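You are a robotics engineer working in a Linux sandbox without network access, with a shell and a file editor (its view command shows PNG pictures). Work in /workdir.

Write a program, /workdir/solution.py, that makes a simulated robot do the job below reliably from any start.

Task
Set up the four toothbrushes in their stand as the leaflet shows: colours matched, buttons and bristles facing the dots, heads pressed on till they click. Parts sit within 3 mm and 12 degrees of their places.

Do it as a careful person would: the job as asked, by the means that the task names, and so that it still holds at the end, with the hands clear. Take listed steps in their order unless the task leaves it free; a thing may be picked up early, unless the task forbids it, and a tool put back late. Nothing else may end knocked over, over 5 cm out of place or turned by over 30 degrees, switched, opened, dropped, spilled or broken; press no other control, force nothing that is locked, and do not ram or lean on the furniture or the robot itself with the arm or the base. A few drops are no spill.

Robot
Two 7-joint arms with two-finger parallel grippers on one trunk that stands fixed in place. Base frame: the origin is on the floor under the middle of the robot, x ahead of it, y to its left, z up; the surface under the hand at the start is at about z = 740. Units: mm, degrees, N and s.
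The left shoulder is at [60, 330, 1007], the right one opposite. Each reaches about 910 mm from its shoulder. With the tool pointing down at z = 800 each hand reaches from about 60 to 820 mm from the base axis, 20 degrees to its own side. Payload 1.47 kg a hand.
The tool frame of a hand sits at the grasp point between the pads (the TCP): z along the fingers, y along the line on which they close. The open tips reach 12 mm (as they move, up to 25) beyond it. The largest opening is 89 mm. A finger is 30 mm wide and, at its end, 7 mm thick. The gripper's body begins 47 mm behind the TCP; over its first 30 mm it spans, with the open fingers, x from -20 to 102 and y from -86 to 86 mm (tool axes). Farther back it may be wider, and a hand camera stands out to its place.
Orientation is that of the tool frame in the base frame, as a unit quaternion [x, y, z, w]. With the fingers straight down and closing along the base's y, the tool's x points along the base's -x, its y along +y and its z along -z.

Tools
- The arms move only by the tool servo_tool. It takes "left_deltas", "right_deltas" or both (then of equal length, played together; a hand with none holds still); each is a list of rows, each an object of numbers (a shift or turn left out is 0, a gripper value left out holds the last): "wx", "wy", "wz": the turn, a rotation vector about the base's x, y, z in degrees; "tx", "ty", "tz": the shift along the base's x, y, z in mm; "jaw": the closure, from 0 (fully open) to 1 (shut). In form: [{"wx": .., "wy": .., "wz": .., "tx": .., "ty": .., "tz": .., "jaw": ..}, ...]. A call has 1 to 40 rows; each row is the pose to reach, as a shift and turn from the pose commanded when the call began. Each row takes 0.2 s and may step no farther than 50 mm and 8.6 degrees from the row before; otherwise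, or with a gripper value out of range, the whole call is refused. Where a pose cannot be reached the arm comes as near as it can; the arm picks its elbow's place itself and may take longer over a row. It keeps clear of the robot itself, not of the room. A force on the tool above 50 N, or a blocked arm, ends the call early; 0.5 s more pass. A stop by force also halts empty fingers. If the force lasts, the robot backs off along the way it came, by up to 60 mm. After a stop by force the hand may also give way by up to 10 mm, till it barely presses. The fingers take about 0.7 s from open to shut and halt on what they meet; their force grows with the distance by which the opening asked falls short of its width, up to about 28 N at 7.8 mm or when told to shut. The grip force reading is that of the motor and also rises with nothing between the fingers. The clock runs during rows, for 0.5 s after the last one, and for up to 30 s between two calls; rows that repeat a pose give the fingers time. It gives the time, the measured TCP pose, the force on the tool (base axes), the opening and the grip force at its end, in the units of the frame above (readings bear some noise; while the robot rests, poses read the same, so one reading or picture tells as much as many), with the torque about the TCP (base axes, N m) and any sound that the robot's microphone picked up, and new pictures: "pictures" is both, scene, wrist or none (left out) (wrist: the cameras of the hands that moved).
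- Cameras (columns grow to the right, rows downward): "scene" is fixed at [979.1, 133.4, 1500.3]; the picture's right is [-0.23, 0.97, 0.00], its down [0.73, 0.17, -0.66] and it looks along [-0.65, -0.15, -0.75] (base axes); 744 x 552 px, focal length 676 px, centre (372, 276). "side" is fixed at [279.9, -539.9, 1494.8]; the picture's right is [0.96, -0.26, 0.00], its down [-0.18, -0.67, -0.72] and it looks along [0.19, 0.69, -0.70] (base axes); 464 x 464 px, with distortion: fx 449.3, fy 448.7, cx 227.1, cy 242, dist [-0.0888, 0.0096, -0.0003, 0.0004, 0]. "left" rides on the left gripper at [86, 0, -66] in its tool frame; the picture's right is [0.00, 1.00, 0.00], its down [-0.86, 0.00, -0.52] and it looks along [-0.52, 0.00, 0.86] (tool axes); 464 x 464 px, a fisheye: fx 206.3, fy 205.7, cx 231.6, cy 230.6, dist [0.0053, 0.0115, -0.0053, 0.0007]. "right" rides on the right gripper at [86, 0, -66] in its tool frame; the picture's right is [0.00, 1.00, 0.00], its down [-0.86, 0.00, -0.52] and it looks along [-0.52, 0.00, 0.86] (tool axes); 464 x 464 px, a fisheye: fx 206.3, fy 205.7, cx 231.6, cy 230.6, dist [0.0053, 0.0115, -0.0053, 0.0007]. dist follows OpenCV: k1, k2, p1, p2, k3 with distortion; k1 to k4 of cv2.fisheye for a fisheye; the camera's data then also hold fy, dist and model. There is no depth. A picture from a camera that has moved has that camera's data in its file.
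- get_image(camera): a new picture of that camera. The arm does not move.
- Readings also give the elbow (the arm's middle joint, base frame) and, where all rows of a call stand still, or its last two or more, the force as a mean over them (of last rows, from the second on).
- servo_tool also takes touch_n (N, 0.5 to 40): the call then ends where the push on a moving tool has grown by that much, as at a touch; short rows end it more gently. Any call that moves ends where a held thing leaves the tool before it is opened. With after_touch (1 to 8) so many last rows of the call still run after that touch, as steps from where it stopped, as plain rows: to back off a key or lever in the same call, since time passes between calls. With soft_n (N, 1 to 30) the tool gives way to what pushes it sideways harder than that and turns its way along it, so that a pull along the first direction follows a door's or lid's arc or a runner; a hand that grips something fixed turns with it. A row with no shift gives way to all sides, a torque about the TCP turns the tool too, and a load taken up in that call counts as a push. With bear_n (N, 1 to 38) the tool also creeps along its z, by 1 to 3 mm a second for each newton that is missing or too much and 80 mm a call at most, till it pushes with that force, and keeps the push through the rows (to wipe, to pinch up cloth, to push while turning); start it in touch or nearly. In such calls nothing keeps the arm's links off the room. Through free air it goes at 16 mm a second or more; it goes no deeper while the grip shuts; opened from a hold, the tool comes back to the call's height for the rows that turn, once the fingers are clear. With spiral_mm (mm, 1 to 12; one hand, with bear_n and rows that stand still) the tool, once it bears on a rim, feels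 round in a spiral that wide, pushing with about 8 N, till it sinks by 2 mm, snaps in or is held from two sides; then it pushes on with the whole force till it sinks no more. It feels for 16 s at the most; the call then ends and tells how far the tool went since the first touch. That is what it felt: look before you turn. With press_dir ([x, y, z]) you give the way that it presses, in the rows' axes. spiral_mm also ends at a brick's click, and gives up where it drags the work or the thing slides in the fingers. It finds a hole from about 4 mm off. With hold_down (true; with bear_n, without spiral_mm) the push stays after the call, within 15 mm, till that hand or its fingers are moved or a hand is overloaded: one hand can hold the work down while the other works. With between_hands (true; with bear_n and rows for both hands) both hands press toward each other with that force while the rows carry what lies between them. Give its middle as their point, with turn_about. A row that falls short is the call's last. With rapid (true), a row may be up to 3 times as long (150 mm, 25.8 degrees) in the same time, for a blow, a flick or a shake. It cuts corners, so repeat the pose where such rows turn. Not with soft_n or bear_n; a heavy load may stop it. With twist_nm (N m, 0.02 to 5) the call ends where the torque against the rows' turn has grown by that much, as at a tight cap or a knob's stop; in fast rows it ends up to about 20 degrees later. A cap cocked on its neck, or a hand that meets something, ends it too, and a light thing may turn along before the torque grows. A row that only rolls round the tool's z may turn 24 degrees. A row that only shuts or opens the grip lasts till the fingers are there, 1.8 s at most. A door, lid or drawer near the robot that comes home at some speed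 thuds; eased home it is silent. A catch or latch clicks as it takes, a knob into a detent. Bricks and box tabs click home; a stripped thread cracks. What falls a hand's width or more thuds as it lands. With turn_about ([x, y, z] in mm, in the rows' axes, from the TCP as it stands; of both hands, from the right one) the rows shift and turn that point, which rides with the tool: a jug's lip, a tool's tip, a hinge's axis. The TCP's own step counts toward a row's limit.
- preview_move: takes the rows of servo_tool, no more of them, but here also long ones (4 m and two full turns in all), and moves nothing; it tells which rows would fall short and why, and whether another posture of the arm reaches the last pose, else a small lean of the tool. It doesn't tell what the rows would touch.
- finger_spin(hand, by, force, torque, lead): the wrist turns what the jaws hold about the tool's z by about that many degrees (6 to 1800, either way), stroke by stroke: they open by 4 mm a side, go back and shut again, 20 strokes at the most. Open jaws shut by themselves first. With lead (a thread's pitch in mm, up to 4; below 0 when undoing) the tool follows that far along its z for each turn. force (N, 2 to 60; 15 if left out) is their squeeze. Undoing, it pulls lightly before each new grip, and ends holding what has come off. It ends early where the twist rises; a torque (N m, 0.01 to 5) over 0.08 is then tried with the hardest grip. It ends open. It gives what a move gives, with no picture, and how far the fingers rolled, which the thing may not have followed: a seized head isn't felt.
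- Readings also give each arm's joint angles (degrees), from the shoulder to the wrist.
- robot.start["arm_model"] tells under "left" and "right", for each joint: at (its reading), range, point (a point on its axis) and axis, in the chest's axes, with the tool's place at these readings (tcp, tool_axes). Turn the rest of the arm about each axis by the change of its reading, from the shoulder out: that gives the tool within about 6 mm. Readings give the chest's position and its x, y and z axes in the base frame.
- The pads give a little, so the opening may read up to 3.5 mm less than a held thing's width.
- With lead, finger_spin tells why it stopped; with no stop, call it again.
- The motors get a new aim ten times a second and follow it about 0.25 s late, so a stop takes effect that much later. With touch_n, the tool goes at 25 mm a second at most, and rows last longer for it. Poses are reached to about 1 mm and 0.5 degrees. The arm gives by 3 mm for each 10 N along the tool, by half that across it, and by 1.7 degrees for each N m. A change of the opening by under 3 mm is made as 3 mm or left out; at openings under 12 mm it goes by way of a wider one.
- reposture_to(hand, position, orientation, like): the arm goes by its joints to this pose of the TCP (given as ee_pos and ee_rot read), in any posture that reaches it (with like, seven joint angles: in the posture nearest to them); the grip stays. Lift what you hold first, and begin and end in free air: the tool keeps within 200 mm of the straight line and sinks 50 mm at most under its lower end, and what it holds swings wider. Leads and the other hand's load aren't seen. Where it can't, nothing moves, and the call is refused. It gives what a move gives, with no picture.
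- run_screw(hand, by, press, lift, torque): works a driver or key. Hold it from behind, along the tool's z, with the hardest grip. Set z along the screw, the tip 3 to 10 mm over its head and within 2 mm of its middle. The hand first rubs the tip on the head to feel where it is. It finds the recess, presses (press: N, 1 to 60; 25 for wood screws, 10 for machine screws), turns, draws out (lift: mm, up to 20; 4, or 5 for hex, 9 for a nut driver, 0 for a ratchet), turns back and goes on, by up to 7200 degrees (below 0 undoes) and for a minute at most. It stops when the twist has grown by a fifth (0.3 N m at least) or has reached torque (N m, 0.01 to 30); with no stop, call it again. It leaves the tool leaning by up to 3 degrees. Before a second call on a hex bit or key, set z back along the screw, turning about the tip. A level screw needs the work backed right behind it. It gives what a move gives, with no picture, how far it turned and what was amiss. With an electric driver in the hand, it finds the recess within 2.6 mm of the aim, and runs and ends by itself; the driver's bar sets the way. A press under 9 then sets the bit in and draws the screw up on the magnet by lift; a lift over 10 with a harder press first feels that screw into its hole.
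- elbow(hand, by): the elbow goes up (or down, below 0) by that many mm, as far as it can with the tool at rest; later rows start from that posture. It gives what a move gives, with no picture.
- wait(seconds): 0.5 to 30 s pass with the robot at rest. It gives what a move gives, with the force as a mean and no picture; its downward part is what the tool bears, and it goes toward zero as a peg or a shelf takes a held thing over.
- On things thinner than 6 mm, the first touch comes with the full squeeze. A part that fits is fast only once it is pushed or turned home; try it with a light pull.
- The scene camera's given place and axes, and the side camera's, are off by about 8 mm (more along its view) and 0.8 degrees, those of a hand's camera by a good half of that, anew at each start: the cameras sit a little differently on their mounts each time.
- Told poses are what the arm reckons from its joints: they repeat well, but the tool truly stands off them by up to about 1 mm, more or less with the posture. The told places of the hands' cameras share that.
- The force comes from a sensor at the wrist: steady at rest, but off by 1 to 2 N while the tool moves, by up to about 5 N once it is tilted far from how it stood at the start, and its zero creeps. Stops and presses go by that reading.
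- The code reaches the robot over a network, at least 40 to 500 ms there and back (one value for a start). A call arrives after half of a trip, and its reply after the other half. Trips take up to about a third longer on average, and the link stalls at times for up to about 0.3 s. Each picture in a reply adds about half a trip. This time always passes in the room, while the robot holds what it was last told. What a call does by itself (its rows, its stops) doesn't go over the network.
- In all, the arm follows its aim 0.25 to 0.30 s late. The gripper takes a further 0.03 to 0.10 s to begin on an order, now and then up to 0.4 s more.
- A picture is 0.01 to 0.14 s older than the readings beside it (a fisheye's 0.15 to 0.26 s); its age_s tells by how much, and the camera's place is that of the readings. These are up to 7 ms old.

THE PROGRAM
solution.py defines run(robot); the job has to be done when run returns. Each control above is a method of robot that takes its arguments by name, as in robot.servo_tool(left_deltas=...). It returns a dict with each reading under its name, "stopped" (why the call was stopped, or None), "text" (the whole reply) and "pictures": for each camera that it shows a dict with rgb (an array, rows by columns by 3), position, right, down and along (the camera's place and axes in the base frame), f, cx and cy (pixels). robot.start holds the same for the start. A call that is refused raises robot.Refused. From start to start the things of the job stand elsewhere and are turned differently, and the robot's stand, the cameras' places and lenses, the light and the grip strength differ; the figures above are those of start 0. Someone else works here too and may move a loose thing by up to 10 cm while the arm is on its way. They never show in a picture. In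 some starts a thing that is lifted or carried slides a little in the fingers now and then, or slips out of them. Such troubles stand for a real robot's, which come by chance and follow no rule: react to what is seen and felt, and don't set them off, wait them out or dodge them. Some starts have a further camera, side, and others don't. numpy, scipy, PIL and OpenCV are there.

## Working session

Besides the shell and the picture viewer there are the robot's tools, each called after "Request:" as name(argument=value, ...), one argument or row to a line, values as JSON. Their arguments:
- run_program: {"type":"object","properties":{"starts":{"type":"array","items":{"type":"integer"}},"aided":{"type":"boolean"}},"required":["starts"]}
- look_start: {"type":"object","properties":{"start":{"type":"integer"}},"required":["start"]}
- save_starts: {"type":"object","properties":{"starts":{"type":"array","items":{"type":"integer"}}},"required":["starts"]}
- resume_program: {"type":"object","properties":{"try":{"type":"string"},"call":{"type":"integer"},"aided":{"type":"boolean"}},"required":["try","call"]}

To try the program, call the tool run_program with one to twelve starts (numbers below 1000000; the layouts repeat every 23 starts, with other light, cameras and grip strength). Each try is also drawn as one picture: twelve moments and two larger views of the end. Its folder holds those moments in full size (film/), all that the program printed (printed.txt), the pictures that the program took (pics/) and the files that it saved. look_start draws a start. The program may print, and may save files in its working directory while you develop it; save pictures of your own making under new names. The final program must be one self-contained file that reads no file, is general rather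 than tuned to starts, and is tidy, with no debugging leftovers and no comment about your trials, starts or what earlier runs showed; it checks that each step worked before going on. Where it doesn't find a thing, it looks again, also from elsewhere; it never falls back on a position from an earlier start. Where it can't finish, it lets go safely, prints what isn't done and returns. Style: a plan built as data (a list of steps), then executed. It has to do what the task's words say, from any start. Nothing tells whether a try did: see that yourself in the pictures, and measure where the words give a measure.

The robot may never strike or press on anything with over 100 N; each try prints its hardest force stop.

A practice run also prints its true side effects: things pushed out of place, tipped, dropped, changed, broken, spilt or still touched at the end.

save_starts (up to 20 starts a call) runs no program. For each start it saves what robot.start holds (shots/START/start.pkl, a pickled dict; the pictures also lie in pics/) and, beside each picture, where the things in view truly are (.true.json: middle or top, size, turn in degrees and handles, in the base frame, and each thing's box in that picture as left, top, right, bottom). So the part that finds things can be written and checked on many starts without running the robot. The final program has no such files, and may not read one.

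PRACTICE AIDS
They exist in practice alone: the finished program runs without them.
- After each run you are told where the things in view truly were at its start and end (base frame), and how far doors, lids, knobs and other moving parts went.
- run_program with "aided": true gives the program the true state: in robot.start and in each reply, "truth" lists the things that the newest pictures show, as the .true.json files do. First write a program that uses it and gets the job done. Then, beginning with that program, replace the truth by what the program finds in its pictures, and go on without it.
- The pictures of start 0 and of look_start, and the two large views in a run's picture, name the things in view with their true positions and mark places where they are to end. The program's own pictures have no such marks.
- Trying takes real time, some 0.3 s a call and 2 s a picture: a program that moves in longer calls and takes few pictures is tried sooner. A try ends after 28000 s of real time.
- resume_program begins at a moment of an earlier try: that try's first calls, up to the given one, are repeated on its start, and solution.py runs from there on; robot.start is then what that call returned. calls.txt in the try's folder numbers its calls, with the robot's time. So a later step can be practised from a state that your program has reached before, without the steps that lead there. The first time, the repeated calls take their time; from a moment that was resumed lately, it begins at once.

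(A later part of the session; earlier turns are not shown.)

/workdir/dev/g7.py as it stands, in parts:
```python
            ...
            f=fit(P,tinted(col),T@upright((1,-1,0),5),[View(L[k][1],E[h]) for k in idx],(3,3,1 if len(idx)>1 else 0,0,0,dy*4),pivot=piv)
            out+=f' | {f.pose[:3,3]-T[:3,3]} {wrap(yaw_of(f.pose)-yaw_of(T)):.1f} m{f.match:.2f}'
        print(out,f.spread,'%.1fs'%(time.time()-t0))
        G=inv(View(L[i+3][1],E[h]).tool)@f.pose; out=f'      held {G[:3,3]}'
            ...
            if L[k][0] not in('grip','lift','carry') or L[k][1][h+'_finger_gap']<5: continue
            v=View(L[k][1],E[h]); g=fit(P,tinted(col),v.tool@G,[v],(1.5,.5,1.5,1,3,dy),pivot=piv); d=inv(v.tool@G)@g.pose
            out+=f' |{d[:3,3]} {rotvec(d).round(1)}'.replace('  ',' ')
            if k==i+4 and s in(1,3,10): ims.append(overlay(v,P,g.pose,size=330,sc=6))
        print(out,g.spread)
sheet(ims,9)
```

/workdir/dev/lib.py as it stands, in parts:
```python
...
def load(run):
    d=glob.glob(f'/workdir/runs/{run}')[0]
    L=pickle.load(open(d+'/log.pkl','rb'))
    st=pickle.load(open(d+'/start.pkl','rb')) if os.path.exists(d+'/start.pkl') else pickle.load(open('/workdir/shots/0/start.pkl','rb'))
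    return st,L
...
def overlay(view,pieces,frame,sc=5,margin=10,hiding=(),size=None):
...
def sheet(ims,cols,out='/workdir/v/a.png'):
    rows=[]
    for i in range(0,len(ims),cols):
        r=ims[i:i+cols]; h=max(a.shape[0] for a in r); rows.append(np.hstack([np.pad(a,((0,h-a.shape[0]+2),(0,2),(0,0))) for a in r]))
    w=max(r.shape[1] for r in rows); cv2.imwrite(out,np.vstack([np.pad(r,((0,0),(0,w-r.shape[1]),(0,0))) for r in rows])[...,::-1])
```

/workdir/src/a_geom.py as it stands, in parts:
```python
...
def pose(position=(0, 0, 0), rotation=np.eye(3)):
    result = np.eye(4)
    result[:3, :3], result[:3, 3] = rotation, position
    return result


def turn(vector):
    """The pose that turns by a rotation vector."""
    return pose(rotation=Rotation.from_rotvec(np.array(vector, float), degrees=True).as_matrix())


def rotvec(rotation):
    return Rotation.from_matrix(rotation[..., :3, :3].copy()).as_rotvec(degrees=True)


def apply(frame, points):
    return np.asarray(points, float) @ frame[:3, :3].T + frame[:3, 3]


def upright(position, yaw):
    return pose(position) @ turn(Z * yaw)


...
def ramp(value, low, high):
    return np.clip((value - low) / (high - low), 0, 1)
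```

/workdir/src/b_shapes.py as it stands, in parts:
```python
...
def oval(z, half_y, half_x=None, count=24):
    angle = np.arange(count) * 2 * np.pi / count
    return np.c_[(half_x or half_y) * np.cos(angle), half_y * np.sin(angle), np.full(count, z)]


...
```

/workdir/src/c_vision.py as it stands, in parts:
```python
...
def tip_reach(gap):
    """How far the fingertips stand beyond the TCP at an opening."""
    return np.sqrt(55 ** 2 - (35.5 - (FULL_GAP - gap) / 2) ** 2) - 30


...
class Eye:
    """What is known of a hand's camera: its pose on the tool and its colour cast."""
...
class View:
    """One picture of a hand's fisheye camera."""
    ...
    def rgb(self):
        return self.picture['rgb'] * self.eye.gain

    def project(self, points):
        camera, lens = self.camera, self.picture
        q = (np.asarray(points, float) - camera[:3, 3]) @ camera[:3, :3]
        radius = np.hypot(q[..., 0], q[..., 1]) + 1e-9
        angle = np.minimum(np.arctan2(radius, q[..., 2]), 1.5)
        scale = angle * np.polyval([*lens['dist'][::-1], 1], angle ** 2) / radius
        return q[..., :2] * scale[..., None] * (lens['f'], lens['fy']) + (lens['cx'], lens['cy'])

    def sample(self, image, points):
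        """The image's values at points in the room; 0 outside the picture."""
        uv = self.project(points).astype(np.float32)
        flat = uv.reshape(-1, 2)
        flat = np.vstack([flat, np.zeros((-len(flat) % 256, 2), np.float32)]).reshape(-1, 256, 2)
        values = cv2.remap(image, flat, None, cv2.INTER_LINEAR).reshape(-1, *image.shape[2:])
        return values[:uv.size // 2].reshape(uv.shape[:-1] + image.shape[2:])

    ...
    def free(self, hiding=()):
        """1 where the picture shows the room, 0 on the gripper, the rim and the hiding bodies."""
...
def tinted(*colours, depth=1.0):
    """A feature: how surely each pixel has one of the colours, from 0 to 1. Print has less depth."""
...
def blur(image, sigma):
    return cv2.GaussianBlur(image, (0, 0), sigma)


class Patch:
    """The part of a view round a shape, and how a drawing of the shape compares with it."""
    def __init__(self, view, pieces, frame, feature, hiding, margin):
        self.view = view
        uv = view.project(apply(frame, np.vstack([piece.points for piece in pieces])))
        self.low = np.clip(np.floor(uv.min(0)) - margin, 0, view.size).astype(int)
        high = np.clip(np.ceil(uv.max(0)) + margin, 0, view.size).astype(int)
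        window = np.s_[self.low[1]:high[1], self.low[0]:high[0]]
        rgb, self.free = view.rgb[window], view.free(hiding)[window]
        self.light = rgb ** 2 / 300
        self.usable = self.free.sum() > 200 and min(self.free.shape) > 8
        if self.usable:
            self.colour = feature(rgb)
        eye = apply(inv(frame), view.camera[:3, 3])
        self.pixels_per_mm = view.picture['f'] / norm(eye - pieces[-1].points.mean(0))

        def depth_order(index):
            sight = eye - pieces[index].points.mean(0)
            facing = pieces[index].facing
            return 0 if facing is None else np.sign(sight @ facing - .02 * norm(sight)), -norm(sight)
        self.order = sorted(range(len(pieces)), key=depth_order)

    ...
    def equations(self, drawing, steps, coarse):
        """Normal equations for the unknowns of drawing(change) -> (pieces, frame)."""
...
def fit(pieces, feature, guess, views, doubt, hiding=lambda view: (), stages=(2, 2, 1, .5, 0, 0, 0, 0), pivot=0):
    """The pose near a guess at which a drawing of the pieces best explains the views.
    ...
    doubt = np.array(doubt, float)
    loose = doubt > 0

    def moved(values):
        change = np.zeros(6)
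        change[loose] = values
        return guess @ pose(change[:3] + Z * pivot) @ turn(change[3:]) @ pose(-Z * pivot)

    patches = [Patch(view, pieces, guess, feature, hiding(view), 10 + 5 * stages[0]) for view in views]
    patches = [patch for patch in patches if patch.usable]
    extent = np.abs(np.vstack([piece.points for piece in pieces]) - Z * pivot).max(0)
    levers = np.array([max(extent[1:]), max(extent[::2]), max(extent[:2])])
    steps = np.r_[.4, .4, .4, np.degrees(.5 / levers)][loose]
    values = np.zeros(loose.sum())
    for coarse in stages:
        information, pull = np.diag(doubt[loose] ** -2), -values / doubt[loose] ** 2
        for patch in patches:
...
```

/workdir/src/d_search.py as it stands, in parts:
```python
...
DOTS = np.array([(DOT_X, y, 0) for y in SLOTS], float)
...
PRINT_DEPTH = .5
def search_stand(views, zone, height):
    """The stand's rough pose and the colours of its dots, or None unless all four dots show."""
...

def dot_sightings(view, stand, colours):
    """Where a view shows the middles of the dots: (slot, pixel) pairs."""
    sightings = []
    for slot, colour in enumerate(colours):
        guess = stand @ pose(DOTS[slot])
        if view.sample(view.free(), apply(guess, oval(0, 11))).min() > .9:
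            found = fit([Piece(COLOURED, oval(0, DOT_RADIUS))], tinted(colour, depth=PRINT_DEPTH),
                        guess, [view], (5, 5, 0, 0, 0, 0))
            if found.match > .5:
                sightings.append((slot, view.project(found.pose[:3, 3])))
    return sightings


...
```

View /workdir/v/a.png

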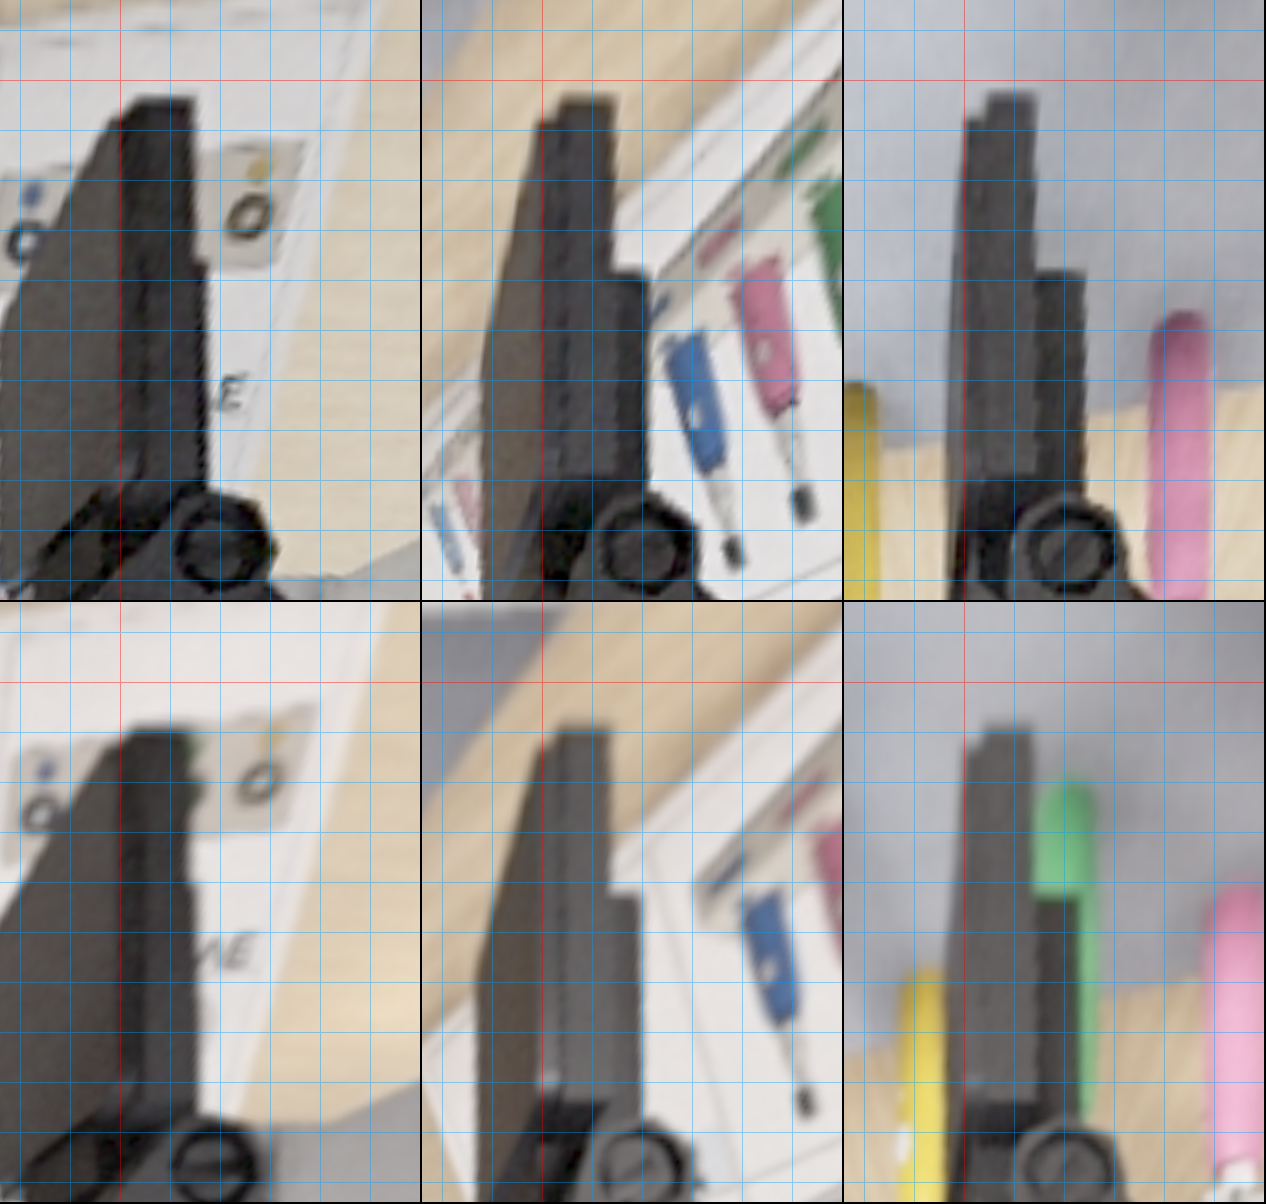

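```bash
cd /workdir; cat > dev/g9.py <<'E'
exec(open('dev/lib.py').read())
cals=pickle.load(open('dev/cals.pkl','rb')); ZONE=((300,900),(-450,450))
def fingers(gap,x):
    t0,hx,y1,y2,px,pz,rx,ry,rz,y0=x; g=gap/2; t=tip_reach(gap)+t0; P=[]
    for s in(1,-1):
        P+=[Piece(GREY,box((-hx,hx),(s*(g+y1),s*(g+y2)),(t-36,t))),Piece(GREY,box((-px,px),(s*(g+y0),s*(g+y1+1)),(t-36,t-pz))),Piece(GREY,box((-rx,rx),(s*(g+y2-1),s*(g+ry)),(t-36,t-rz))),
            Piece(UNSURE,box((15,16),(s*(g-14),s*(g+24)),(t-60,t-23)),X),Piece(UNSURE,box((-16,15),(s*(g-1),s*(g+20)),(t-60,t-32)),X)]
    return P
View.free=lambda s,h=():np.ones((464,464),np.float32)
D=[]
for s in (1,2,3,6,10,11):
    run=f'008_start{s}'; st,L=load(run)
    for h in('left','right'):
        e=Eye(st,h); e.mount,stand=cals[run,h]; vs=[View(o,e) for t,o in L if h in o.get('pictures',{}) and t=='cal']
        S=[]
        for v in vs:
            r=search_stand([v],ZONE,788)
            if r: S+=[(v,*a) for a in dot_sightings(v,*r)]
        D.append(dict(e=e,stand=stand,S=S,vs=vs,m0=e.mount.copy(),name=(run,h)))
x=np.array([-2,15,2,7,13.5,1.5,8,12.5,14,0.]); x0=x.copy(); stp=np.array([.3,.3,.3,.25,.4,.3,.5,.3,.4,.25])
N=10+10*len(D)
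for c in (2,2,1,1,.5,0,0,0,0,0):
    H=np.zeros((N,N)); g=np.zeros(N); pr=np.array([3,.01,.5,.5,2,2,4,2,4,.01])*(1 if c==0 else .01); H[:10,:10]=np.diag(pr**-2.); g[:10]=-(x-x0)/pr**2
    for k,d in enumerate(D):
        e=d['e']; o=10+10*k; m=e.mount.copy()
        def err(u):
            e.mount=m@pose(u[:3])@turn(u[3:6]); dots=apply(d['stand']@upright(u[6:9],u[9]),DOTS); r=np.ravel([(v.project(dots[j])-p)/.3 for v,j,p in d['S']]); e.mount=m; return r
        r=err(np.zeros(10)); J=np.array([(err(u*1e-3)-r)/1e-3 for u in np.eye(10)]).T
        H[o:o+10,o:o+10]+=J.T@J; g[o:o+10]-=J.T@r; d['r']=np.sqrt(np.mean(r**2))*.3
        idx=np.r_[0:10,o:o+6]; sp=np.r_[stp,.3,.3,.3,.15,.15,.3]
        if c: idx=idx[10:]; sp=sp[10:]
        for v in d['vs'][:3]:
            def dr(s):
                s=np.r_[np.zeros(16-len(s)),s]; return fingers(v.gap,x+s[:10]), v.tool@m@inv(m@pose(s[10:13])@turn(s[13:]))
            p=Patch(v,*dr(0*sp),lambda rgb:0*rgb[...,0],(),10); a,b=p.equations(dr,sp,c); H[np.ix_(idx,idx)]+=a; g[idx]+=b
    u=np.linalg.solve(H,g); x+=u[:10]
    for k,d in enumerate(D):
        w=u[10+10*k:20+10*k]; d['e'].mount=d['e'].mount@pose(w[:3])@turn(w[3:6]); d['stand']=d['stand']@upright(w[6:9],w[9])
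print(x,np.sqrt(np.diag(inv(H)))[:20])
for d in D: print(d['name'],d['e'].mount[:3,3]-d['m0'][:3,3],'%.2f'%d['r'],d['stand'][:3,3]); cals[d['name']]=(d['e'].mount,d['stand'])
pickle.dump(cals,open('dev/cals2.pkl','wb'))
sheet([overlay(v,fingers(v.gap,x)[:3],v.tool,size=330,sc=6) for d in D[2:12:3] for v in d['vs'][:3]],6)
E
time python3 dev/g9.py
```

```text
[-0.07 15.    2.18  7.77 14.44  1.65  9.15 13.63 11.97  0.01] [0.1  0.01 0.05 0.02 0.08 0.05 0.16 0.1  0.16 0.01 0.16 0.12 0.12 0.06 0.07 0.06 0.19 0.19 0.45 0.13]
('008_start1', 'left') [ 1.04 -0.73  0.4 ] 0.09 [694.68 -46.92 788.01]
('008_start1', 'right') [ 0.42 -0.03 -0.58] 0.09 [694.19 -46.68 787.55]
('008_start2', 'left') [1.9  0.15 2.51] 0.13 [633.92 -41.17 786.95]
('008_start2', 'right') [ 1.65 -0.24  0.36] 0.13 [633.71 -41.61 787.64]
('008_start3', 'left') [ 0.62 -0.19  1.37] 0.06 [618.58  91.06 787.87]
('008_start3', 'right') [2.24 0.46 2.08] 0.08 [618.54  90.89 787.73]
('008_start6', 'left') [ 1.76 -1.38  1.49] 0.11 [574.56  33.56 787.44]
('008_start6', 'right') [ 0.26  0.07 -1.48] 0.17 [574.68  32.61 788.71]
('008_start10', 'left') [0.97 0.04 0.41] 0.15 [618.77 -23.91 787.81]
('008_start10', 'right') [ 1.04  0.05 -0.31] 0.10 [619.25 -23.   788.58]
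('008_start11', 'left') [ 0.73  0.96 -0.11] 0.16 [588.46 -22.95 787.76]
('008_start11', 'right') [ 0.85 -0.31  1.12] 0.09 [588.32 -22.6  788.18]
real	0m58.450s
user	1m29.811s
sys	0m1.886s
```

View /workdir/v/a.png

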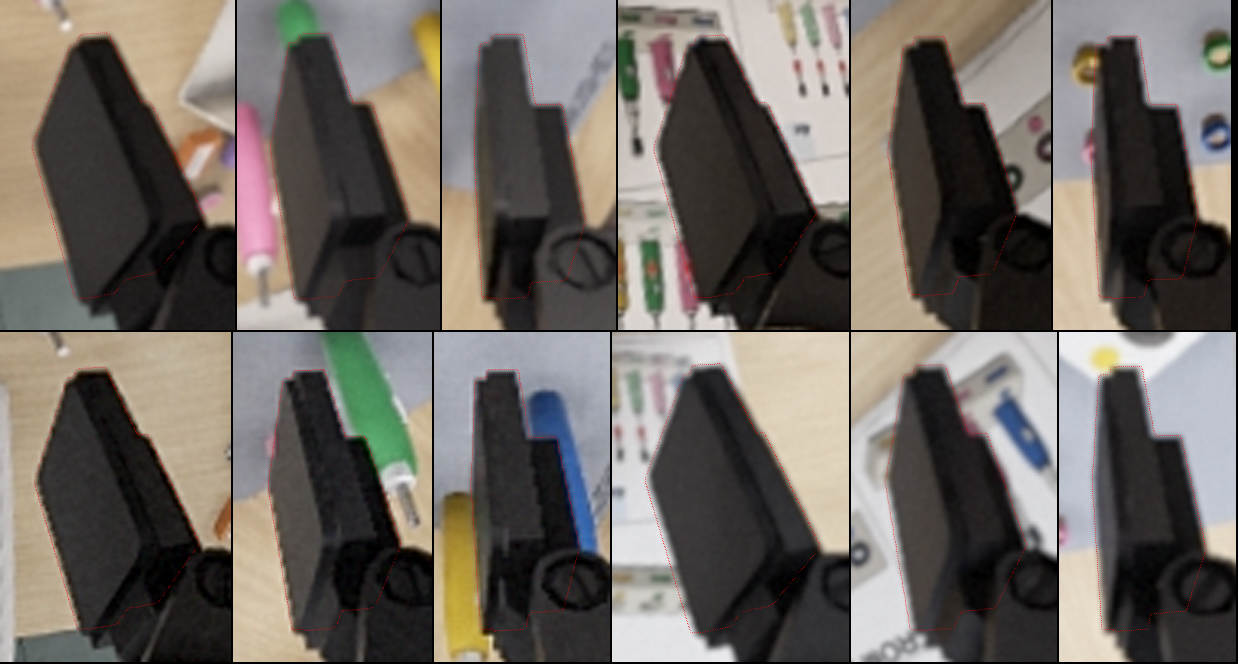

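```bash
cd /workdir; sed -i 's/cals.pkl/cals2.pkl/; s/(1.5,.5,1.5,1,3,dy)/(1.5,.5,1.5,.3,.3,dy)/' dev/g7.py; python3 - <<'E'
s=open('dev/g7.py').read()
s=s.replace("out+=f' |{d[:3,3]} {rotvec(d).round(1)}'.replace('  ',' ')","out+=f' |{(inv(v.tool)@g.pose)[:3,3].round(1)} {rotvec(d)[2]:.0f}'")
s=s.replace("print(out,g.spread)","print(out)").replace("print(out,f.spread,'%.1fs'%(time.time()-t0))","print(out)").replace("{f.pose[:3,3]-T[:3,3]}","{(f.pose[:3,3]-T[:3,3]).round(1)}")
open('dev/g7.py','w').write(s)
E
python3 dev/g7.py
```

```text
1 handle | [-1.  -0.4  0. ] 1.5 m0.88 | [-1.1 -0.5  0. ] -0.0 m0.90 | [-0.7 -0.4 -0.5] 0.2 m0.90
      held [ 1.22 -0.62 98.49] |[ 1.5 -0.6 98.4] 0 |[ 1.3 -0.6 98.1] 0 |[ 1.5 -0.6 98. ] -0 |[ 1.3 -0.6 98.1] 0
1 r ring | [-3.9  1.   0. ] 5.0 m0.68 | [-1.6 -0.3  0. ] 5.0 m0.88 | [-0.9 -0.2 -0.6] 5.0 m0.84
      held [ 0.5  -0.05 26.68] |[ 0.2  0.  26.8] 0 |[ 0.1 -0.  27. ] -0 |[ 0.6 -0.1 26.1] -0 |[-0.1  0.  27.2] -0
1 h head | [-0.1 -0.5  0. ] 1.1 m0.57 | [-1.  -0.2  0. ] -0.3 m0.89 | [-0.3 -0.6 -0.3] -0.2 m0.82
      held [-0.62 -0.21 43.17] |[ 0.6 -0.1 42.6] -0 |[ 0.8 -0.  42.7] 0 |[-1.8 -0.1 43.9] 0 |[ 2.  -0.  42.3] 0
2 handle | [-1.4 -0.   0. ] 0.0 m0.91 | [-2.3 -0.3  0. ] -0.1 m0.92 | [-1.4  0.1 -0.9] 0.3 m0.93
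      held [ 0.96 -0.26 99.1 ] |[ 1.5 -0.6 98.8] -0 |[ 1.  -0.4 99. ] 0 |[ 1.1 -0.3 99. ] 0 |[ 0.9 -0.4 99.1] 0
2 r ring | [ 0.2 -0.2  0. ] 5.0 m0.82 | [-0.9 -1.3  0. ] 5.0 m0.85 | [ 0.9 -0.9 -1.5] 5.0 m0.84
      held [-1.22 -0.32 27.8 ] |[-1.  -0.2 27.3] -0 |[-0.8 -0.  27. ] 0 |[-1.  -0.1 27.4] -0 |[-0.7 -0.  27. ] -0
2 h head | [ 0.9 -1.1  0. ] -1.0 m0.42 | [ 0.8 -0.6  0. ] -0.1 m0.83 | [ 0.5 -0.4  0.4] -0.1 m0.72
      held [-0.38  0.1  42.57] |[-1.   0.1 42.8] 0 |[-1.   0.1 42.6] 0 |[-1.4 -0.  42.7] 0 |[-0.1  0.2 40.9] 0
3 handle | [-0.5 -1.   0. ] 0.2 m0.83 | [-1. -1.  0.] 0.7 m0.91 | [-1.  -1.   0.1] 0.7 m0.89
      held [ 0.56 -0.61 98.15] |[ 1.  -1.4 97.8] 0 |[ 0.3 -1.3 98.2] -1 |[ 0.4 -1.3 98.1] -1 |[ 0.2 -1.2 98.2] -0
3 r ring | [-1.4 -0.1  0. ] 5.0 m0.89 | [-1.  -0.2  0. ] 5.0 m0.91 | [-0.8 -0.2 -0.3] 5.0 m0.90
      held [ 0.8  -0.33 26.7 ] |[ 0.5 -0.3 26.9] -0 |[ 0.7 -0.1 26.6] -0 |[ 0.5 -0.1 26.9] 0 |[ 0.7 -0.1 26.6] 0
3 h head | [ 1.3 -0.9  0. ] 0.5 m0.25 | [ 0.8 -0.5  0. ] 0.1 m0.80 | [ 1.  -0.6  0. ] 0.3 m0.67
      held [-1.39 -0.42 42.98] |[-1.1  0.1 42.9] -1 |[-3.   0.  44.3] 0 |[-3.5 -0.  44.6] 0 |[-2.7  0.  44.2] 0
6 handle | [-0.3 -0.7  0. ] -0.4 m0.85 | [-0.7 -1.   0. ] 0.2 m0.88 | [-0.1 -0.6 -0.7] 0.3 m0.88
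      held [-0.06 -0.99 98.39] |[ 0.6 -0.7 99. ] 1 |[ 0.8 -0.8 98. ] 0 |[ 1.1 -0.9 97.9] 0 |[ 0.9 -0.8 98. ] 0
6 r ring | [-3.5  1.3  0. ] 5.0 m0.86 | [-4.5  0.8  0. ] 5.0 m0.91 | [-2.8  1.  -1.5] 5.0 m0.90
      held [ 1.98  0.59 27.4 ] |[ 2.4  0.2 27.5] 0 |[ 1.8  0.1 27.9] 0 |[ 2.7  0.1 26.9] 0 |[ 1.9  0.1 27.9] -0
6 h head | [-2.3 -0.   0. ] -2.0 m0.38 | [-3.4  1.1  0. ] 0.6 m0.74 | [-3.   0.9 -0.2] 0.4 m0.68
      held [ 3.19 -0.31 43.19] |[ 4.4  0.7 42.7] -0 |[ 0.7 -0.1 44.6] -1 |[ 0.8 -0.1 44.6] -1 |[ 0.6 -0.1 44.7] -1
10 handle | [-0.7 -0.5  0. ] 1.2 m0.91 | [-0.9 -0.6  0. ] 0.2 m0.94 | [-0.8 -0.6 -0.1] 0.3 m0.94
      held [ 0.83 -0.03 98.  ] |[ 1.3 -0.1 97.5] 0 |[ 1.  -0.2 97.7] 0 |[ 1.1  0.  97.6] 0 |[ 1.  -0.2 97.7] 0
10 r ring | [-1.1  0.1  0. ] 5.0 m0.88 | [-0.9  0.1  0. ] 5.0 m0.86 | [-1.   0.1  0. ] 5.0 m0.88
      held [ 0.28 -0.31 25.79] |[ 0.2 -0.2 26.4] -0 |[-0.3 -0.1 26.6] 0 |[-0.1 -0.1 26.4] -0 |[-0.3 -0.1 26.6] 0
10 h head | [ 1.1 -0.9  0. ] 0.7 m0.51 | [ 0.3 -0.7  0. ] -0.1 m0.85 | [ 1.1 -1.  -0.3] 0.1 m0.78
      held [-0.95 -0.7  43.78] |[ 0.8 -0.1 42.8] -1 |[-1.2 -0.  43.8] -1 |[-1.5  0.  43.9] -1 |[-1.2 -0.  43.8] -1
11 handle | [-1.  -0.8  0. ] -0.6 m0.87 | [-1.9 -1.   0. ] 0.5 m0.91 | [-1.3 -0.7 -0.5] 0.4 m0.90
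      held [ 1.7  -0.64 98.52] |[ 2.1 -0.6 98.1] 0 |[ 1.5 -0.3 98.3] 1 |[ 2.  -0.4 98. ] 1 |[ 1.5 -0.3 98.3] 1
11 r ring | [ 0.6 -0.7  0. ] 5.0 m0.82 | [-0.1 -0.7  0. ] 5.0 m0.90 | [ 0.8 -0.7 -0.7] 5.0 m0.88
      held [-1.35 -0.93 26.53] |[-0.9 -0.5 27.4] -0 |[-0.6 -0.2 27.1] -0 |[-0.5 -0.2 27.1] 0 |[-0.7 -0.2 27.2] 0
11 h head | [ 1.4 -1.   0. ] 1.5 m0.50 | [ 0.9 -0.5  0. ] 0.1 m0.85 | [ 1.5 -0.8 -0.4] -0.3 m0.79
      held [-1.67  0.86 43.37] |[-1.4  0.2 43.2] 1 |[-2.3  0.2 43.7] 1 |[-1.8  0.  43.6] 1 |[-2.5  0.2 43.8] 1
```

```bash
cd /workdir; cat > dev/g10.py <<'E'
exec(open('dev/lib.py').read())
cals=pickle.load(open('dev/cals2.pkl','rb')); ims=[]
for s,G0 in ((1,(-.6,0,43.2)),(3,(-1.4,0,43)),(6,(2,0,43.4)),(10,(-1,0,43.5)),(11,(-1.6,0,43.3))):
    run=f'008_start{s}'; st,L=load(run); e=Eye(st,'right'); e.mount=cals[run,'right'][0]
    i=[i for i,(t,o) in enumerate(L) if t=='look'][-1]; G=pose(G0)@turn(X*180); out=''
    for k in range(i+3,i+7):
        v=View(L[k][1],e)
        for stages in [(0,)*5,(0,)*14]:
            g=fit(HEAD,tinted('teal'),v.tool@G,[v],(1.5,.5,1.5,.3,.3,3),pivot=30,stages=stages); out+=f' {(inv(v.tool)@g.pose)[::2,3][:2].round(1)}'
        out+='|'
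        if s in(1,3,6): ims.append(overlay(v,HEAD,g.pose,size=560,sc=6,margin=8))
    print(s,out,g.spread)
sheet(ims,12)
E
python3 dev/g10.py
```

```text
1  [-0.  42.7] [-0.5 43. ]| [-1.3 43.5] [-1.3 43.5]| [-1.3 43.6] [-1.4 43.7]| [-1.5 43.6] [-1.6 43.7]| [0.39 0.07 0.29 0.15 0.23 0.53]
3  [-1.6 43.2] [-1.6 43.1]| [-2.4 43.6] [-2.5 43.7]| [-3.4 44.4] [-3.4 44.4]| [-2.4 43.8] [-2.6 44. ]| [0.53 0.09 0.49 0.19 0.25 0.86]
6  [ 2.  43.5] [ 2.3 43.2]| [ 0.3 44.4] [ 0.5 44.1]| [ 0.9 43.8] [ 0.6 44.1]| [ 0.4 44.3] [ 0.4 44.2]| [0.49 0.09 0.49 0.19 0.26 0.85]
10  [-1.1 43.5] [-1.1 43.4]| [-0.9 43.3] [-1.  43.4]| [-1.3 43.5] [-1.4 43.6]| [-0.9 43.3] [-0.9 43.3]| [0.5  0.08 0.43 0.18 0.25 0.69]
11  [-0.4 42.5] [-1.3 43. ]| [-2.3 43.6] [-2.  43.1]| [-1.7 43.1] [-1.3 42.4]| [-2.7 43.8] [-2.3 43.3]| [0.4  0.08 0.35 0.18 0.25 0.75]
```

View /workdir/v/a.png

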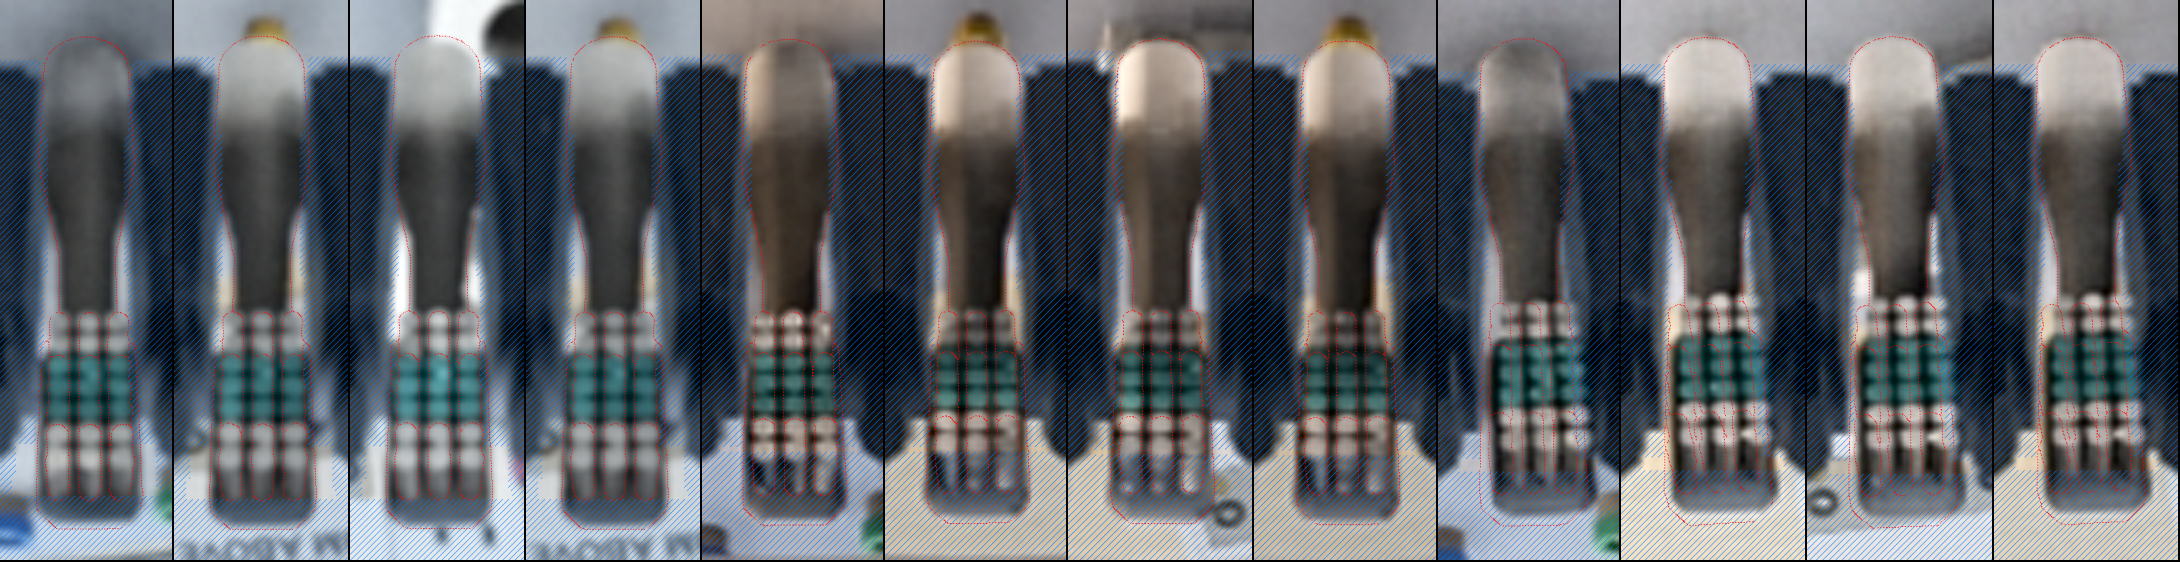

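```bash
cd /workdir
cat > dev/g11.py <<'E'
exec(open('dev/lib.py').read())
cals=pickle.load(open('dev/cals2.pkl','rb'))
for run,h in (('008_start6','right'),('008_start3','right')):
    st,L=load(run); e=Eye(st,h); e.mount,stand=cals[run,h]; print(rotvec(inv(e.told)@e.mount),e.mount[:3,3])
    for i,(t,o) in enumerate(L):
        if h in o.get('pictures',{}) and t in('cal','look','lift','carry','left'):
            v=View(o,e); S=dot_sightings(v,stand,COLOURS)
            print(i,t,v.tool[:3,3].round(),o['pictures'][h].get('age_s'),' '.join(f'{j}{(p-v.project(apply(stand,DOTS[j]))).round(1)}' for j,p in S))
E
python3 dev/g11.py; grep -E "^(2[4-9]|3[0-9]|[1-4]) " runs/008_start6/out.txt | cut -c1-70
```

```text
[-0.5   0.08  0.42] [ 86.36  -1.23 -69.13]
1 cal [ 535.  -76. 1029.] 0.195 0[ 0.  -0.3] 1[-0.1 -0.1] 2[ 0.  -0.1] 3[-0.1 -0.1]
2 cal [585.  15. 960.] 0.19 0[0.3 0.2] 1[0.3 0.1] 2[0.2 0.1] 3[0.1 0.2]
3 cal [583.  38. 950.] 0.199 0[-0.1 -0.2] 1[-0.2 -0.2] 2[-0.3  0.1]
4 cal [565.  24. 950.] 0.213 0[-0.1 -0.2] 1[-0.1 -0.1] 2[-0.1  0. ] 3[0. 0.]
25 look [ 550. -162.  840.] 0.207 1[ 1.1 -3.7] 2[ 1.3 -3.9] 3[ 1.6 -4.3]
29 lift [ 550. -188.  931.] 0.189 0[ 0.3 -1.9] 1[ 0.3 -1.9] 2[ 0.4 -2. ] 3[ 0.5 -2.1]
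30 carry [530. -68. 931.] 0.191 0[ 0.1 -2.1] 1[ 0.1 -2.3] 2[ 0.3 -2.1] 3[ 0.6 -2. ]
31 carry [ 550. -188.  931.] 0.214 0[ 0.3 -1.9] 1[ 0.4 -2. ] 2[ 0.4 -1.9] 3[ 0.5 -2.1]
35 left [ 551. -187.  940.] 0.201 0[ 0.2 -1.9] 1[ 0.2 -1.9] 2[ 0.4 -2. ] 3[ 0.5 -2.1]
37 look [463. -69. 870.] 0.201 0[-0.7 -4.3] 1[-0.5 -4.5] 2[-0.4 -4.3]
41 lift [454. -92. 940.] 0.214 0[ 0.1 -1.8] 1[ 0.2 -1.7] 2[ 0.3 -1.7] 3[ 0.3 -1.5]
42 carry [434.  28. 940.] 0.203 0[ 0.2 -1.7] 1[ 0.3 -1.5]
43 carry [454. -92. 940.] 0.212 0[ 0.2 -1.7] 1[ 0.2 -1.7] 2[ 0.4 -1.6] 3[ 0.4 -1.4]
47 left [454. -92. 940.] 0.208 0[ 0.2 -1.6] 1[ 0.4 -1.5] 2[ 0.5 -1.6] 3[ 0.5 -1.4]
[-0.49  0.11  0.12] [ 93.02  -0.34 -73.02]
1 cal [ 579.  -18. 1030.] 0.225 0[0. 0.] 1[-0.1  0. ] 2[0.  0.1] 3[0.  0.1]
2 cal [583.  39. 960.] 0.231 0[-0.1 -0.1] 1[-0.2 -0.2] 2[-0.  -0.2] 3[-0.1 -0.2]
3 cal [572.  54. 950.] 0.246 0[0.1 0. ] 1[ 0.1 -0.1] 2[ 0.1 -0. ] 3[0.  0.1]
4 cal [572.  54. 950.] 0.247 0[-0.1  0. ] 1[-0.1  0.1] 2[-0.   0.1] 3[-0.   0.1]
25 look [ 564. -115.  840.] 0.251 0[ 1.1 -1. ] 1[ 1.2 -0.9] 2[ 1.1 -0.6] 3[ 1.  -0.6]
29 lift [ 564. -140.  931.] 0.235 0[ 0.5 -0.4] 1[ 0.6 -0.2] 2[ 0.7 -0.1] 3[ 0.6 -0.1]
30 carry [544. -20. 931.] 0.252 0[0.1 0.1] 1[0.1 0.2] 2[0.3 0.3] 3[0.3 0.3]
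31 carry [ 564. -140.  931.] 0.225 0[ 0.7 -0.3] 1[ 0.8 -0.1] 2[ 0.8 -0. ] 3[ 0.7 -0. ]
35 left [ 564. -140.  940.] 0.24 0[ 0.5 -0.4] 1[ 0.5 -0.4] 2[ 0.6 -0.2] 3[ 0.5 -0. ]
37 look [488. -12. 870.] 0.225 1[ 0.7 -0.2] 2[ 0.7 -0. ] 3[ 0.7 -0. ]
41 lift [477. -34. 940.] 0.25 0[ 0.2 -0.3] 1[ 0.3 -0.3] 2[ 0.4 -0.2] 3[ 0.5 -0.3]
42 carry [456.  86. 940.] 0.239 2[0.  0.3] 3[0.2 0.2]
43 carry [476. -34. 940.] 0.243 0[ 0.3 -0.4] 1[ 0.5 -0.3] 2[ 0.5 -0.2] 3[ 0.6 -0.2]
47 left [477. -35. 940.] 0.249 0[ 0.2 -0.1] 1[ 0.3 -0.1] 2[ 0.5 -0.2] 3[ 0.6 -0.1]
1 cal r t4.9 want[ 535.  -76. 1030.] err[-0.4  0.3 -0.6] F[-0.1, 0.0, 
2 cal r t8.0 want[585.  14. 960.] err[-0.2  0.6 -0.5] F[0.1, -0.1, 0.1
3 cal r t11.1 want[583.2  38.6 950. ] err[ 0.1 -0.1  0.1] F[0.1, 0.0, 
4 cal r t15.2 want[565.  24. 950.] err[-0.2  0.3  0.5] F[0.0, -0.4, 0.
24  r t64.5 want[ 551. -188. 1050.] err[-0.6  0.   0.4] F[0.5, -0.3, 0
25 look r t67.1 want[ 551. -163.  840.] err[-0.5  0.8 -0.4] F[0.0, 0.0
26  r t68.4 want[ 551. -188.  840.] err[-1.  -0.3 -0.3] F[0.2, 0.0, 0.
27 down r t70.4 want[ 551. -188.  786.] err[-0.9  0.4 -0.1] F[0.4, 0.1
28 grip r t72.7 want[ 551. -188.  786.] err[-0.8  0.3 -0.1] F[0.3, 0.2
29 lift r t75.1 want[ 551. -188.  931.] err[-0.8  0.  -0.2] F[0.1, 0.0
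30 carry r t77.4 want[531. -68. 931.] err[-0.6  0.4 -0.3] F[0.3, 0.1, 
31 carry r t79.7 want[ 551. -188.  931.] err[-0.6  0.1 -0.4] F[0.2, 0.
32  r t81.5 want[ 551. -188.  801.] err[-0.6  0.8 -0.4] F[0.1, 0.2, 0.
33  r t83.4 want[ 551. -188.  783.] err[-0.6 -0.1  2.5] F[0.1, 0.1, 0.
34  r t85.2 want[ 550.4 -188.1  785.5] err[0. 0. 0.] F[0.2, 0.2, 0.3] 
35 left r t87.4 want[ 551. -188.  940.] err[0.  0.8 0.5] F[0.3, 0.2, 0
36  r t89.7 want[454. -92. 940.] err[0.8 0.5 0.4] F[0.4, 0.1, 0.3] M[-
37 look r t92.3 want[463.4 -68.8 870. ] err[-0.4 -0.3 -0.5] F[-0.2, 0.
38  r t93.4 want[454. -92. 870.] err[-0.8  0.7 -0.1] F[0.8, -0.5, 0.3]
39 down r t95.4 want[454. -92. 795.] err[ 0.   0.1 -0.1] F[0.2, 0.0, 0
```

```bash
cd /workdir/src; python3 - <<'E'
s=open('d_search.py').read()
a=s.index('def dot_sightings')
s=s[:a]
open('d_search.py','w').write(s)
E
cat > e_calib.py <<'E'
# ------------------------------------------------------------------ calibrating a hand's camera

DOT_RADIUS = 6.75


def dot_sightings(view, stand, colours):
    """Where a view shows the middles of the dots: (point on the stand, pixel) pairs."""
    sightings = []
    for dot, colour in zip(DOTS, colours):
        guess = stand @ pose(dot)
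        if view.sample(view.free(), apply(guess, oval(0, 11))).min() > .9:
            found = fit([Piece(COLOURED, oval(0, DOT_RADIUS))], tinted(colour, depth=PRINT_DEPTH),
                        guess, [view], (5, 5, 0, 0, 0, 0))
            if found.match > .5:
                sightings.append((dot, view.project(found.pose[:3, 3])))
    return sightings


def finger_sightings(view):
    """Where a view shows the two fingertips: (point in the room, pixel) pairs."""
    def dark(rgb):
        value = blur(rgb.max(-1), .6)
        return ramp(value / np.percentile(value, 85), .6, .35)

    sightings = []
    for side in (1, -1):
        finger = [Piece(COLOURED, box((-30, 0), (2.2 * side, 7.75 * side), (-36, 0))),
                  Piece(COLOURED, box((-29.4, -.6), (0, 3 * side), (-36, -1.65))),
                  Piece(COLOURED, box((-24.15, -5.85), (7 * side, 13.6 * side), (-36, -12))),
                  Piece(UNSURE, box((0, 1), (-14 * side, 24 * side), (-50, -23)), X),
                  Piece(UNSURE, box((-31, 0), (-side, 20 * side), (-50, -32)), X)]
        tip = view.tool @ pose((15, side * view.gap / 2, tip_reach(view.gap)))
        found = fit(finger, dark, tip, [view], (0, 6, 8, 0, 0, 0), hiding=None, stages=(4, 4, 3, 2, 1, .5, 0, 0, 0))
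        if found.match > .7:
            sightings.append((tip[:3, 3], view.project(found.pose[:3, 3])))
    return sightings


def calibrate(eye, views, stand, colours, zone):
    """Find the camera's pose on the tool and its colour cast from views of the stand's dots.

    Gives the stand's pose, or None if the views don't agree on it.
    """
    def errors(values):
        eye.mount = eye.told @ pose(values[:3]) @ turn(values[3:6])
        place = stand @ upright(values[6:9], values[9])
        misses = [(view.project(apply(place, dot)) - pixel) / .4 for view, dot, pixel in dots]
        misses += [(view.project(tip) - pixel) / .3 for view, tip, pixel in tips]
        return np.r_[np.ravel(misses), values[:3] / 6, values[3:6], values[6:] / 30]

    values, dots = np.zeros(10), []
    for _ in range(3):
        tips = [(view, *sighting) for view in views[:3] for sighting in finger_sightings(view)]
        values = least_squares(errors, values, loss='soft_l1').x
        errors(values)
        guess = stand @ upright(values[6:9], values[9])
        rough = [search_stand([view], zone, stand[2, 3]) if not dots else (guess, colours) for view in views]
        dots = [(view, *sighting) for view, found in zip(views, rough) if found and found[1] == colours
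                for sighting in dot_sightings(view, *found)]
    values = least_squares(errors, values, loss='soft_l1').x
    misses = abs(errors(values))
    if len(dots) < 12 or len(tips) < 4 or np.median(misses) > 1:
        return None
    stand = stand @ upright(values[6:9], values[9])
    white = np.median([view.sample(view.rgb, apply(stand, dot - 14 * X + 20 * Y)) for view, dot, _ in dots], 0)
    eye.gain *= white.mean() / white
    return stand


E
python3 - <<'E'
s=open('c_vision.py').read()
s=s.replace("rgb, self.free = view.rgb[window], view.free(hiding)[window]","rgb = view.rgb[window]\n        self.free = view.free(hiding(view))[window] if hiding else np.ones(rgb.shape[:2], np.float32)")
s=s.replace("Patch(view, pieces, guess, feature, hiding(view),","Patch(view, pieces, guess, feature, hiding,")
open('c_vision.py','w').write(s)
E
cd ..; sed -i 's/tinted(.blue.),hiding,margin/tinted("blue"),lambda v:hiding,margin/' dev/lib.py
cat > dev/g12.py <<'E'
exec(open('dev/lib.py').read())
ZONE=((300,900),(-450,450)); old=pickle.load(open('dev/cals2.pkl','rb')); cals={}
for run in ['008_start%d'%s for s in (1,2,3,6,10,11)]:
    st,L=load(run)
    for h in('right','left'):
        e=Eye(st,h); vs=[View(o,e) for t,o in L if h in o.get('pictures',{}) and t=='cal']
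        t0=time.time(); stand,cols=search_stand(vs[:1],ZONE,788); stand=calibrate(e,vs,stand,cols,ZONE); t0=time.time()-t0
        R=[[p-v.project(apply(stand,d)) for d,p in dot_sightings(v,stand,cols)] for v in [View(o,e) for t,o in L if h in o.get('pictures',{}) and t in('look','lift','carry')]]
        F=np.array([p-v.project(d) for v in vs[:3] for d,p in finger_sightings(v)])
        R=np.array([np.mean(r,0) for r in R if r])
        print(run,h,stand[:3,3],e.mount[:3,3]-old[run,h][0][:3,3],'out',abs(R).mean(0),abs(R).max(0),'fing',len(F),abs(F).max(0),e.gain,'%.1fs'%t0)
        cals[run,h]=(e.mount,stand,e.gain)
pickle.dump(cals,open('dev/cals3.pkl','wb'))
E
python3 dev/g12.py
```

```text
008_start1 right [694.21 -46.7  787.2 ] [-0.49  0.    0.35] out [0.25 0.16] [0.74 0.25] fing 6 [0.3  0.35] [1.01 0.99 0.99] 7.4s
008_start1 left [694.85 -46.62 787.77] [-0.42 -0.42  0.15] out [0.02 0.12] [0.06 0.17] fing 5 [0.85 0.48] [0.98 0.99 1.03] 7.1s
008_start2 right [633.83 -41.53 787.27] [-0.54  0.03  0.35] out [0.45 0.17] [0.68 0.45] fing 5 [0.16 0.32] [0.98 1.   1.03] 7.5s
008_start2 left [634.03 -41.18 786.79] [-0.28  0.01  0.31] out [0.05 0.1 ] [0.13 0.11] fing 6 [0.45 0.24] [0.98 1.   1.02] 7.1s
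008_start3 right [618.48  90.88 787.62] [-0.34 -0.17  0.38] out [0.55 0.36] [1.08 0.99] fing 6 [0.52 0.11] [0.96 1.01 1.04] 6.5s
008_start3 left [618.69  91.07 787.83] [-0.24 -0.1   0.3 ] out [0.11 0.36] [0.16 0.75] fing 5 [0.75 3.  ] [1.01 1.   0.99] 6.5s
008_start6 right [574.85  32.44 788.67] [-0.44 -0.2   0.45] out [0.47 2.66] [1.31 4.64] fing 5 [0.39 1.2 ] [0.98 1.   1.02] 6.9s
008_start6 left [574.81  33.45 787.25] [-0.41 -0.03  0.42] out [0.16 0.19] [0.26 0.25] fing 5 [0.64 0.24] [0.96 1.   1.04] 8.1s
008_start10 right [619.28 -23.   788.37] [-0.41 -0.    0.17] out [0.29 0.15] [0.51 0.55] fing 6 [0.18 0.2 ] [0.97 1.   1.03] 6.8s
008_start10 left [618.83 -23.87 787.64] [-0.56 -0.05  0.28] out [0.06 0.17] [0.18 0.22] fing 6 [0.16 0.11] [0.99 1.01 1.01] 7.1s
008_start11 right [588.59 -22.64 788.16] [-0.3  -0.08  0.5 ] out [0.2  0.48] [0.44 0.85] fing 5 [0.09 0.23] [1. 1. 1.] 8.2s
008_start11 left [588.59 -22.98 787.5 ] [-0.56 -0.02  0.35] out [0.23 0.16] [0.37 0.32] fing 6 [0.7  0.08] [0.95 1.02 1.03] 7.0s
```

```bash
cd /workdir; cat > dev/g13.py <<'E'
exec(open('dev/lib.py').read())
cals=pickle.load(open('dev/cals3.pkl','rb'))
for run,h in (('008_start6','right'),):
    st,L=load(run); e=Eye(st,h); e.mount,stand,_=cals[run,h]
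    for i,(t,o) in enumerate([('start',st)]+L,-1):
        if h in o.get('pictures',{}) and t in('start','cal','look','lift','left'):
            v=View(o,e); S=dot_sightings(v,stand,COLOURS); F=finger_sightings(v)
            tr=[x['centre'] for x in o.get('truth',[]) if 'stand' in x['name']]
            print(i,t,o[h+'_joint angles'],np.mean([p-v.project(apply(stand,d)) for d,p in S],0),[(p-v.project(d)).round(1) for d,p in F],tr,(o['pictures'][h]['position']-apply(v.tool,e.told[:3,3])).round(1))
E
python3 dev/g13.py; cat runs/008_start6/printed.txt | head
```

```text
-1 start [81.6, -27.8, -50.0, 124.8, -21.7, 75.0, -139.2] [ 0.63 -0.44] [array([-0. ,  0.1]), array([-0.1, -0. ])] [[575.0, 34.0, 770.0]] [0. 0. 0.]
1 cal [79.5, 21.6, -62.4, 91.4, 19.4, 78.9, -165.1] [ 0.01 -0.24] [array([0.3, 0.1]), array([-0.2, -0. ])] [[575.0, 34.0, 770.0]] [ 0.2 -0.1  0.1]
2 cal [68.2, 45.3, -57.7, 71.6, 37.4, 82.2, -115.8] [0.19 0.17] [array([-0.3,  0.1]), array([ 0.4, -1.3])] [[575.0, 34.0, 770.0]] [-0.5 -0.9  0.1]
3 cal [70.2, 51.9, -64.2, 67.5, 45.4, 85.4, -66.1] [-0.31 -0.01] [array([-0. ,  0.1])] [[575.0, 34.0, 770.0]] [-1.1 -1.4 -0.1]
4 cal [89.3, 36.3, -63.0, 96.7, 24.1, 53.2, -147.1] [-0.05  0.07] [array([-0. ,  0.1]), array([-0.2,  0.1])] [[575.0, 34.0, 770.0]] [-0.1 -0.2  0.6]
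25 look [140.5, -39.0, -113.5, 113.0, -43.0, 57.6, -132.2] [ 1.29 -4.33] [array([-0.1, -0. ]), array([ 0., -0.])] [[575.0, 34.0, 770.0]] [ 0.3 -0.6 -0. ]
29 lift [129.5, -31.7, -102.0, 109.5, -33.8, 67.2, -139.9] [ 0.33 -2.25] [array([-1.5,  0. ])] [[575.0, 34.0, 770.0]] [ 0.2 -0.3  0.1]
35 left [129.5, -30.8, -101.7, 108.4, -32.6, 68.2, -140.6] [ 0.3  -2.22] [array([ 0. , -0.1]), array([-0.1,  0.2])] [[575.0, 34.0, 770.0]] [ 0.1 -0.3  0.3]
37 look [147.1, -24.7, -109.6, 121.6, -29.4, 53.6, -103.8] [-0.55 -4.64] [array([-0.1, -0. ])] [[575.0, 34.0, 770.0]] [-0.1 -0.5 -0. ]
41 lift [123.0, -14.8, -87.4, 121.2, -17.2, 60.5, -113.6] [ 0.2  -1.93] [array([-2. ,  0.2]), array([1.9, 0. ])] [[575.0, 34.0, 770.0]] [ 0.2 -0.4  0.2]
47 left [122.5, -11.0, -88.0, 121.5, -13.0, 59.5, -116.8] [ 0.42 -1.75] [array([-1. , -3.9]), array([0.2, 0. ])] [[575.0, 34.0, 770.0]] [-0.1 -0.8 -0.2]
```

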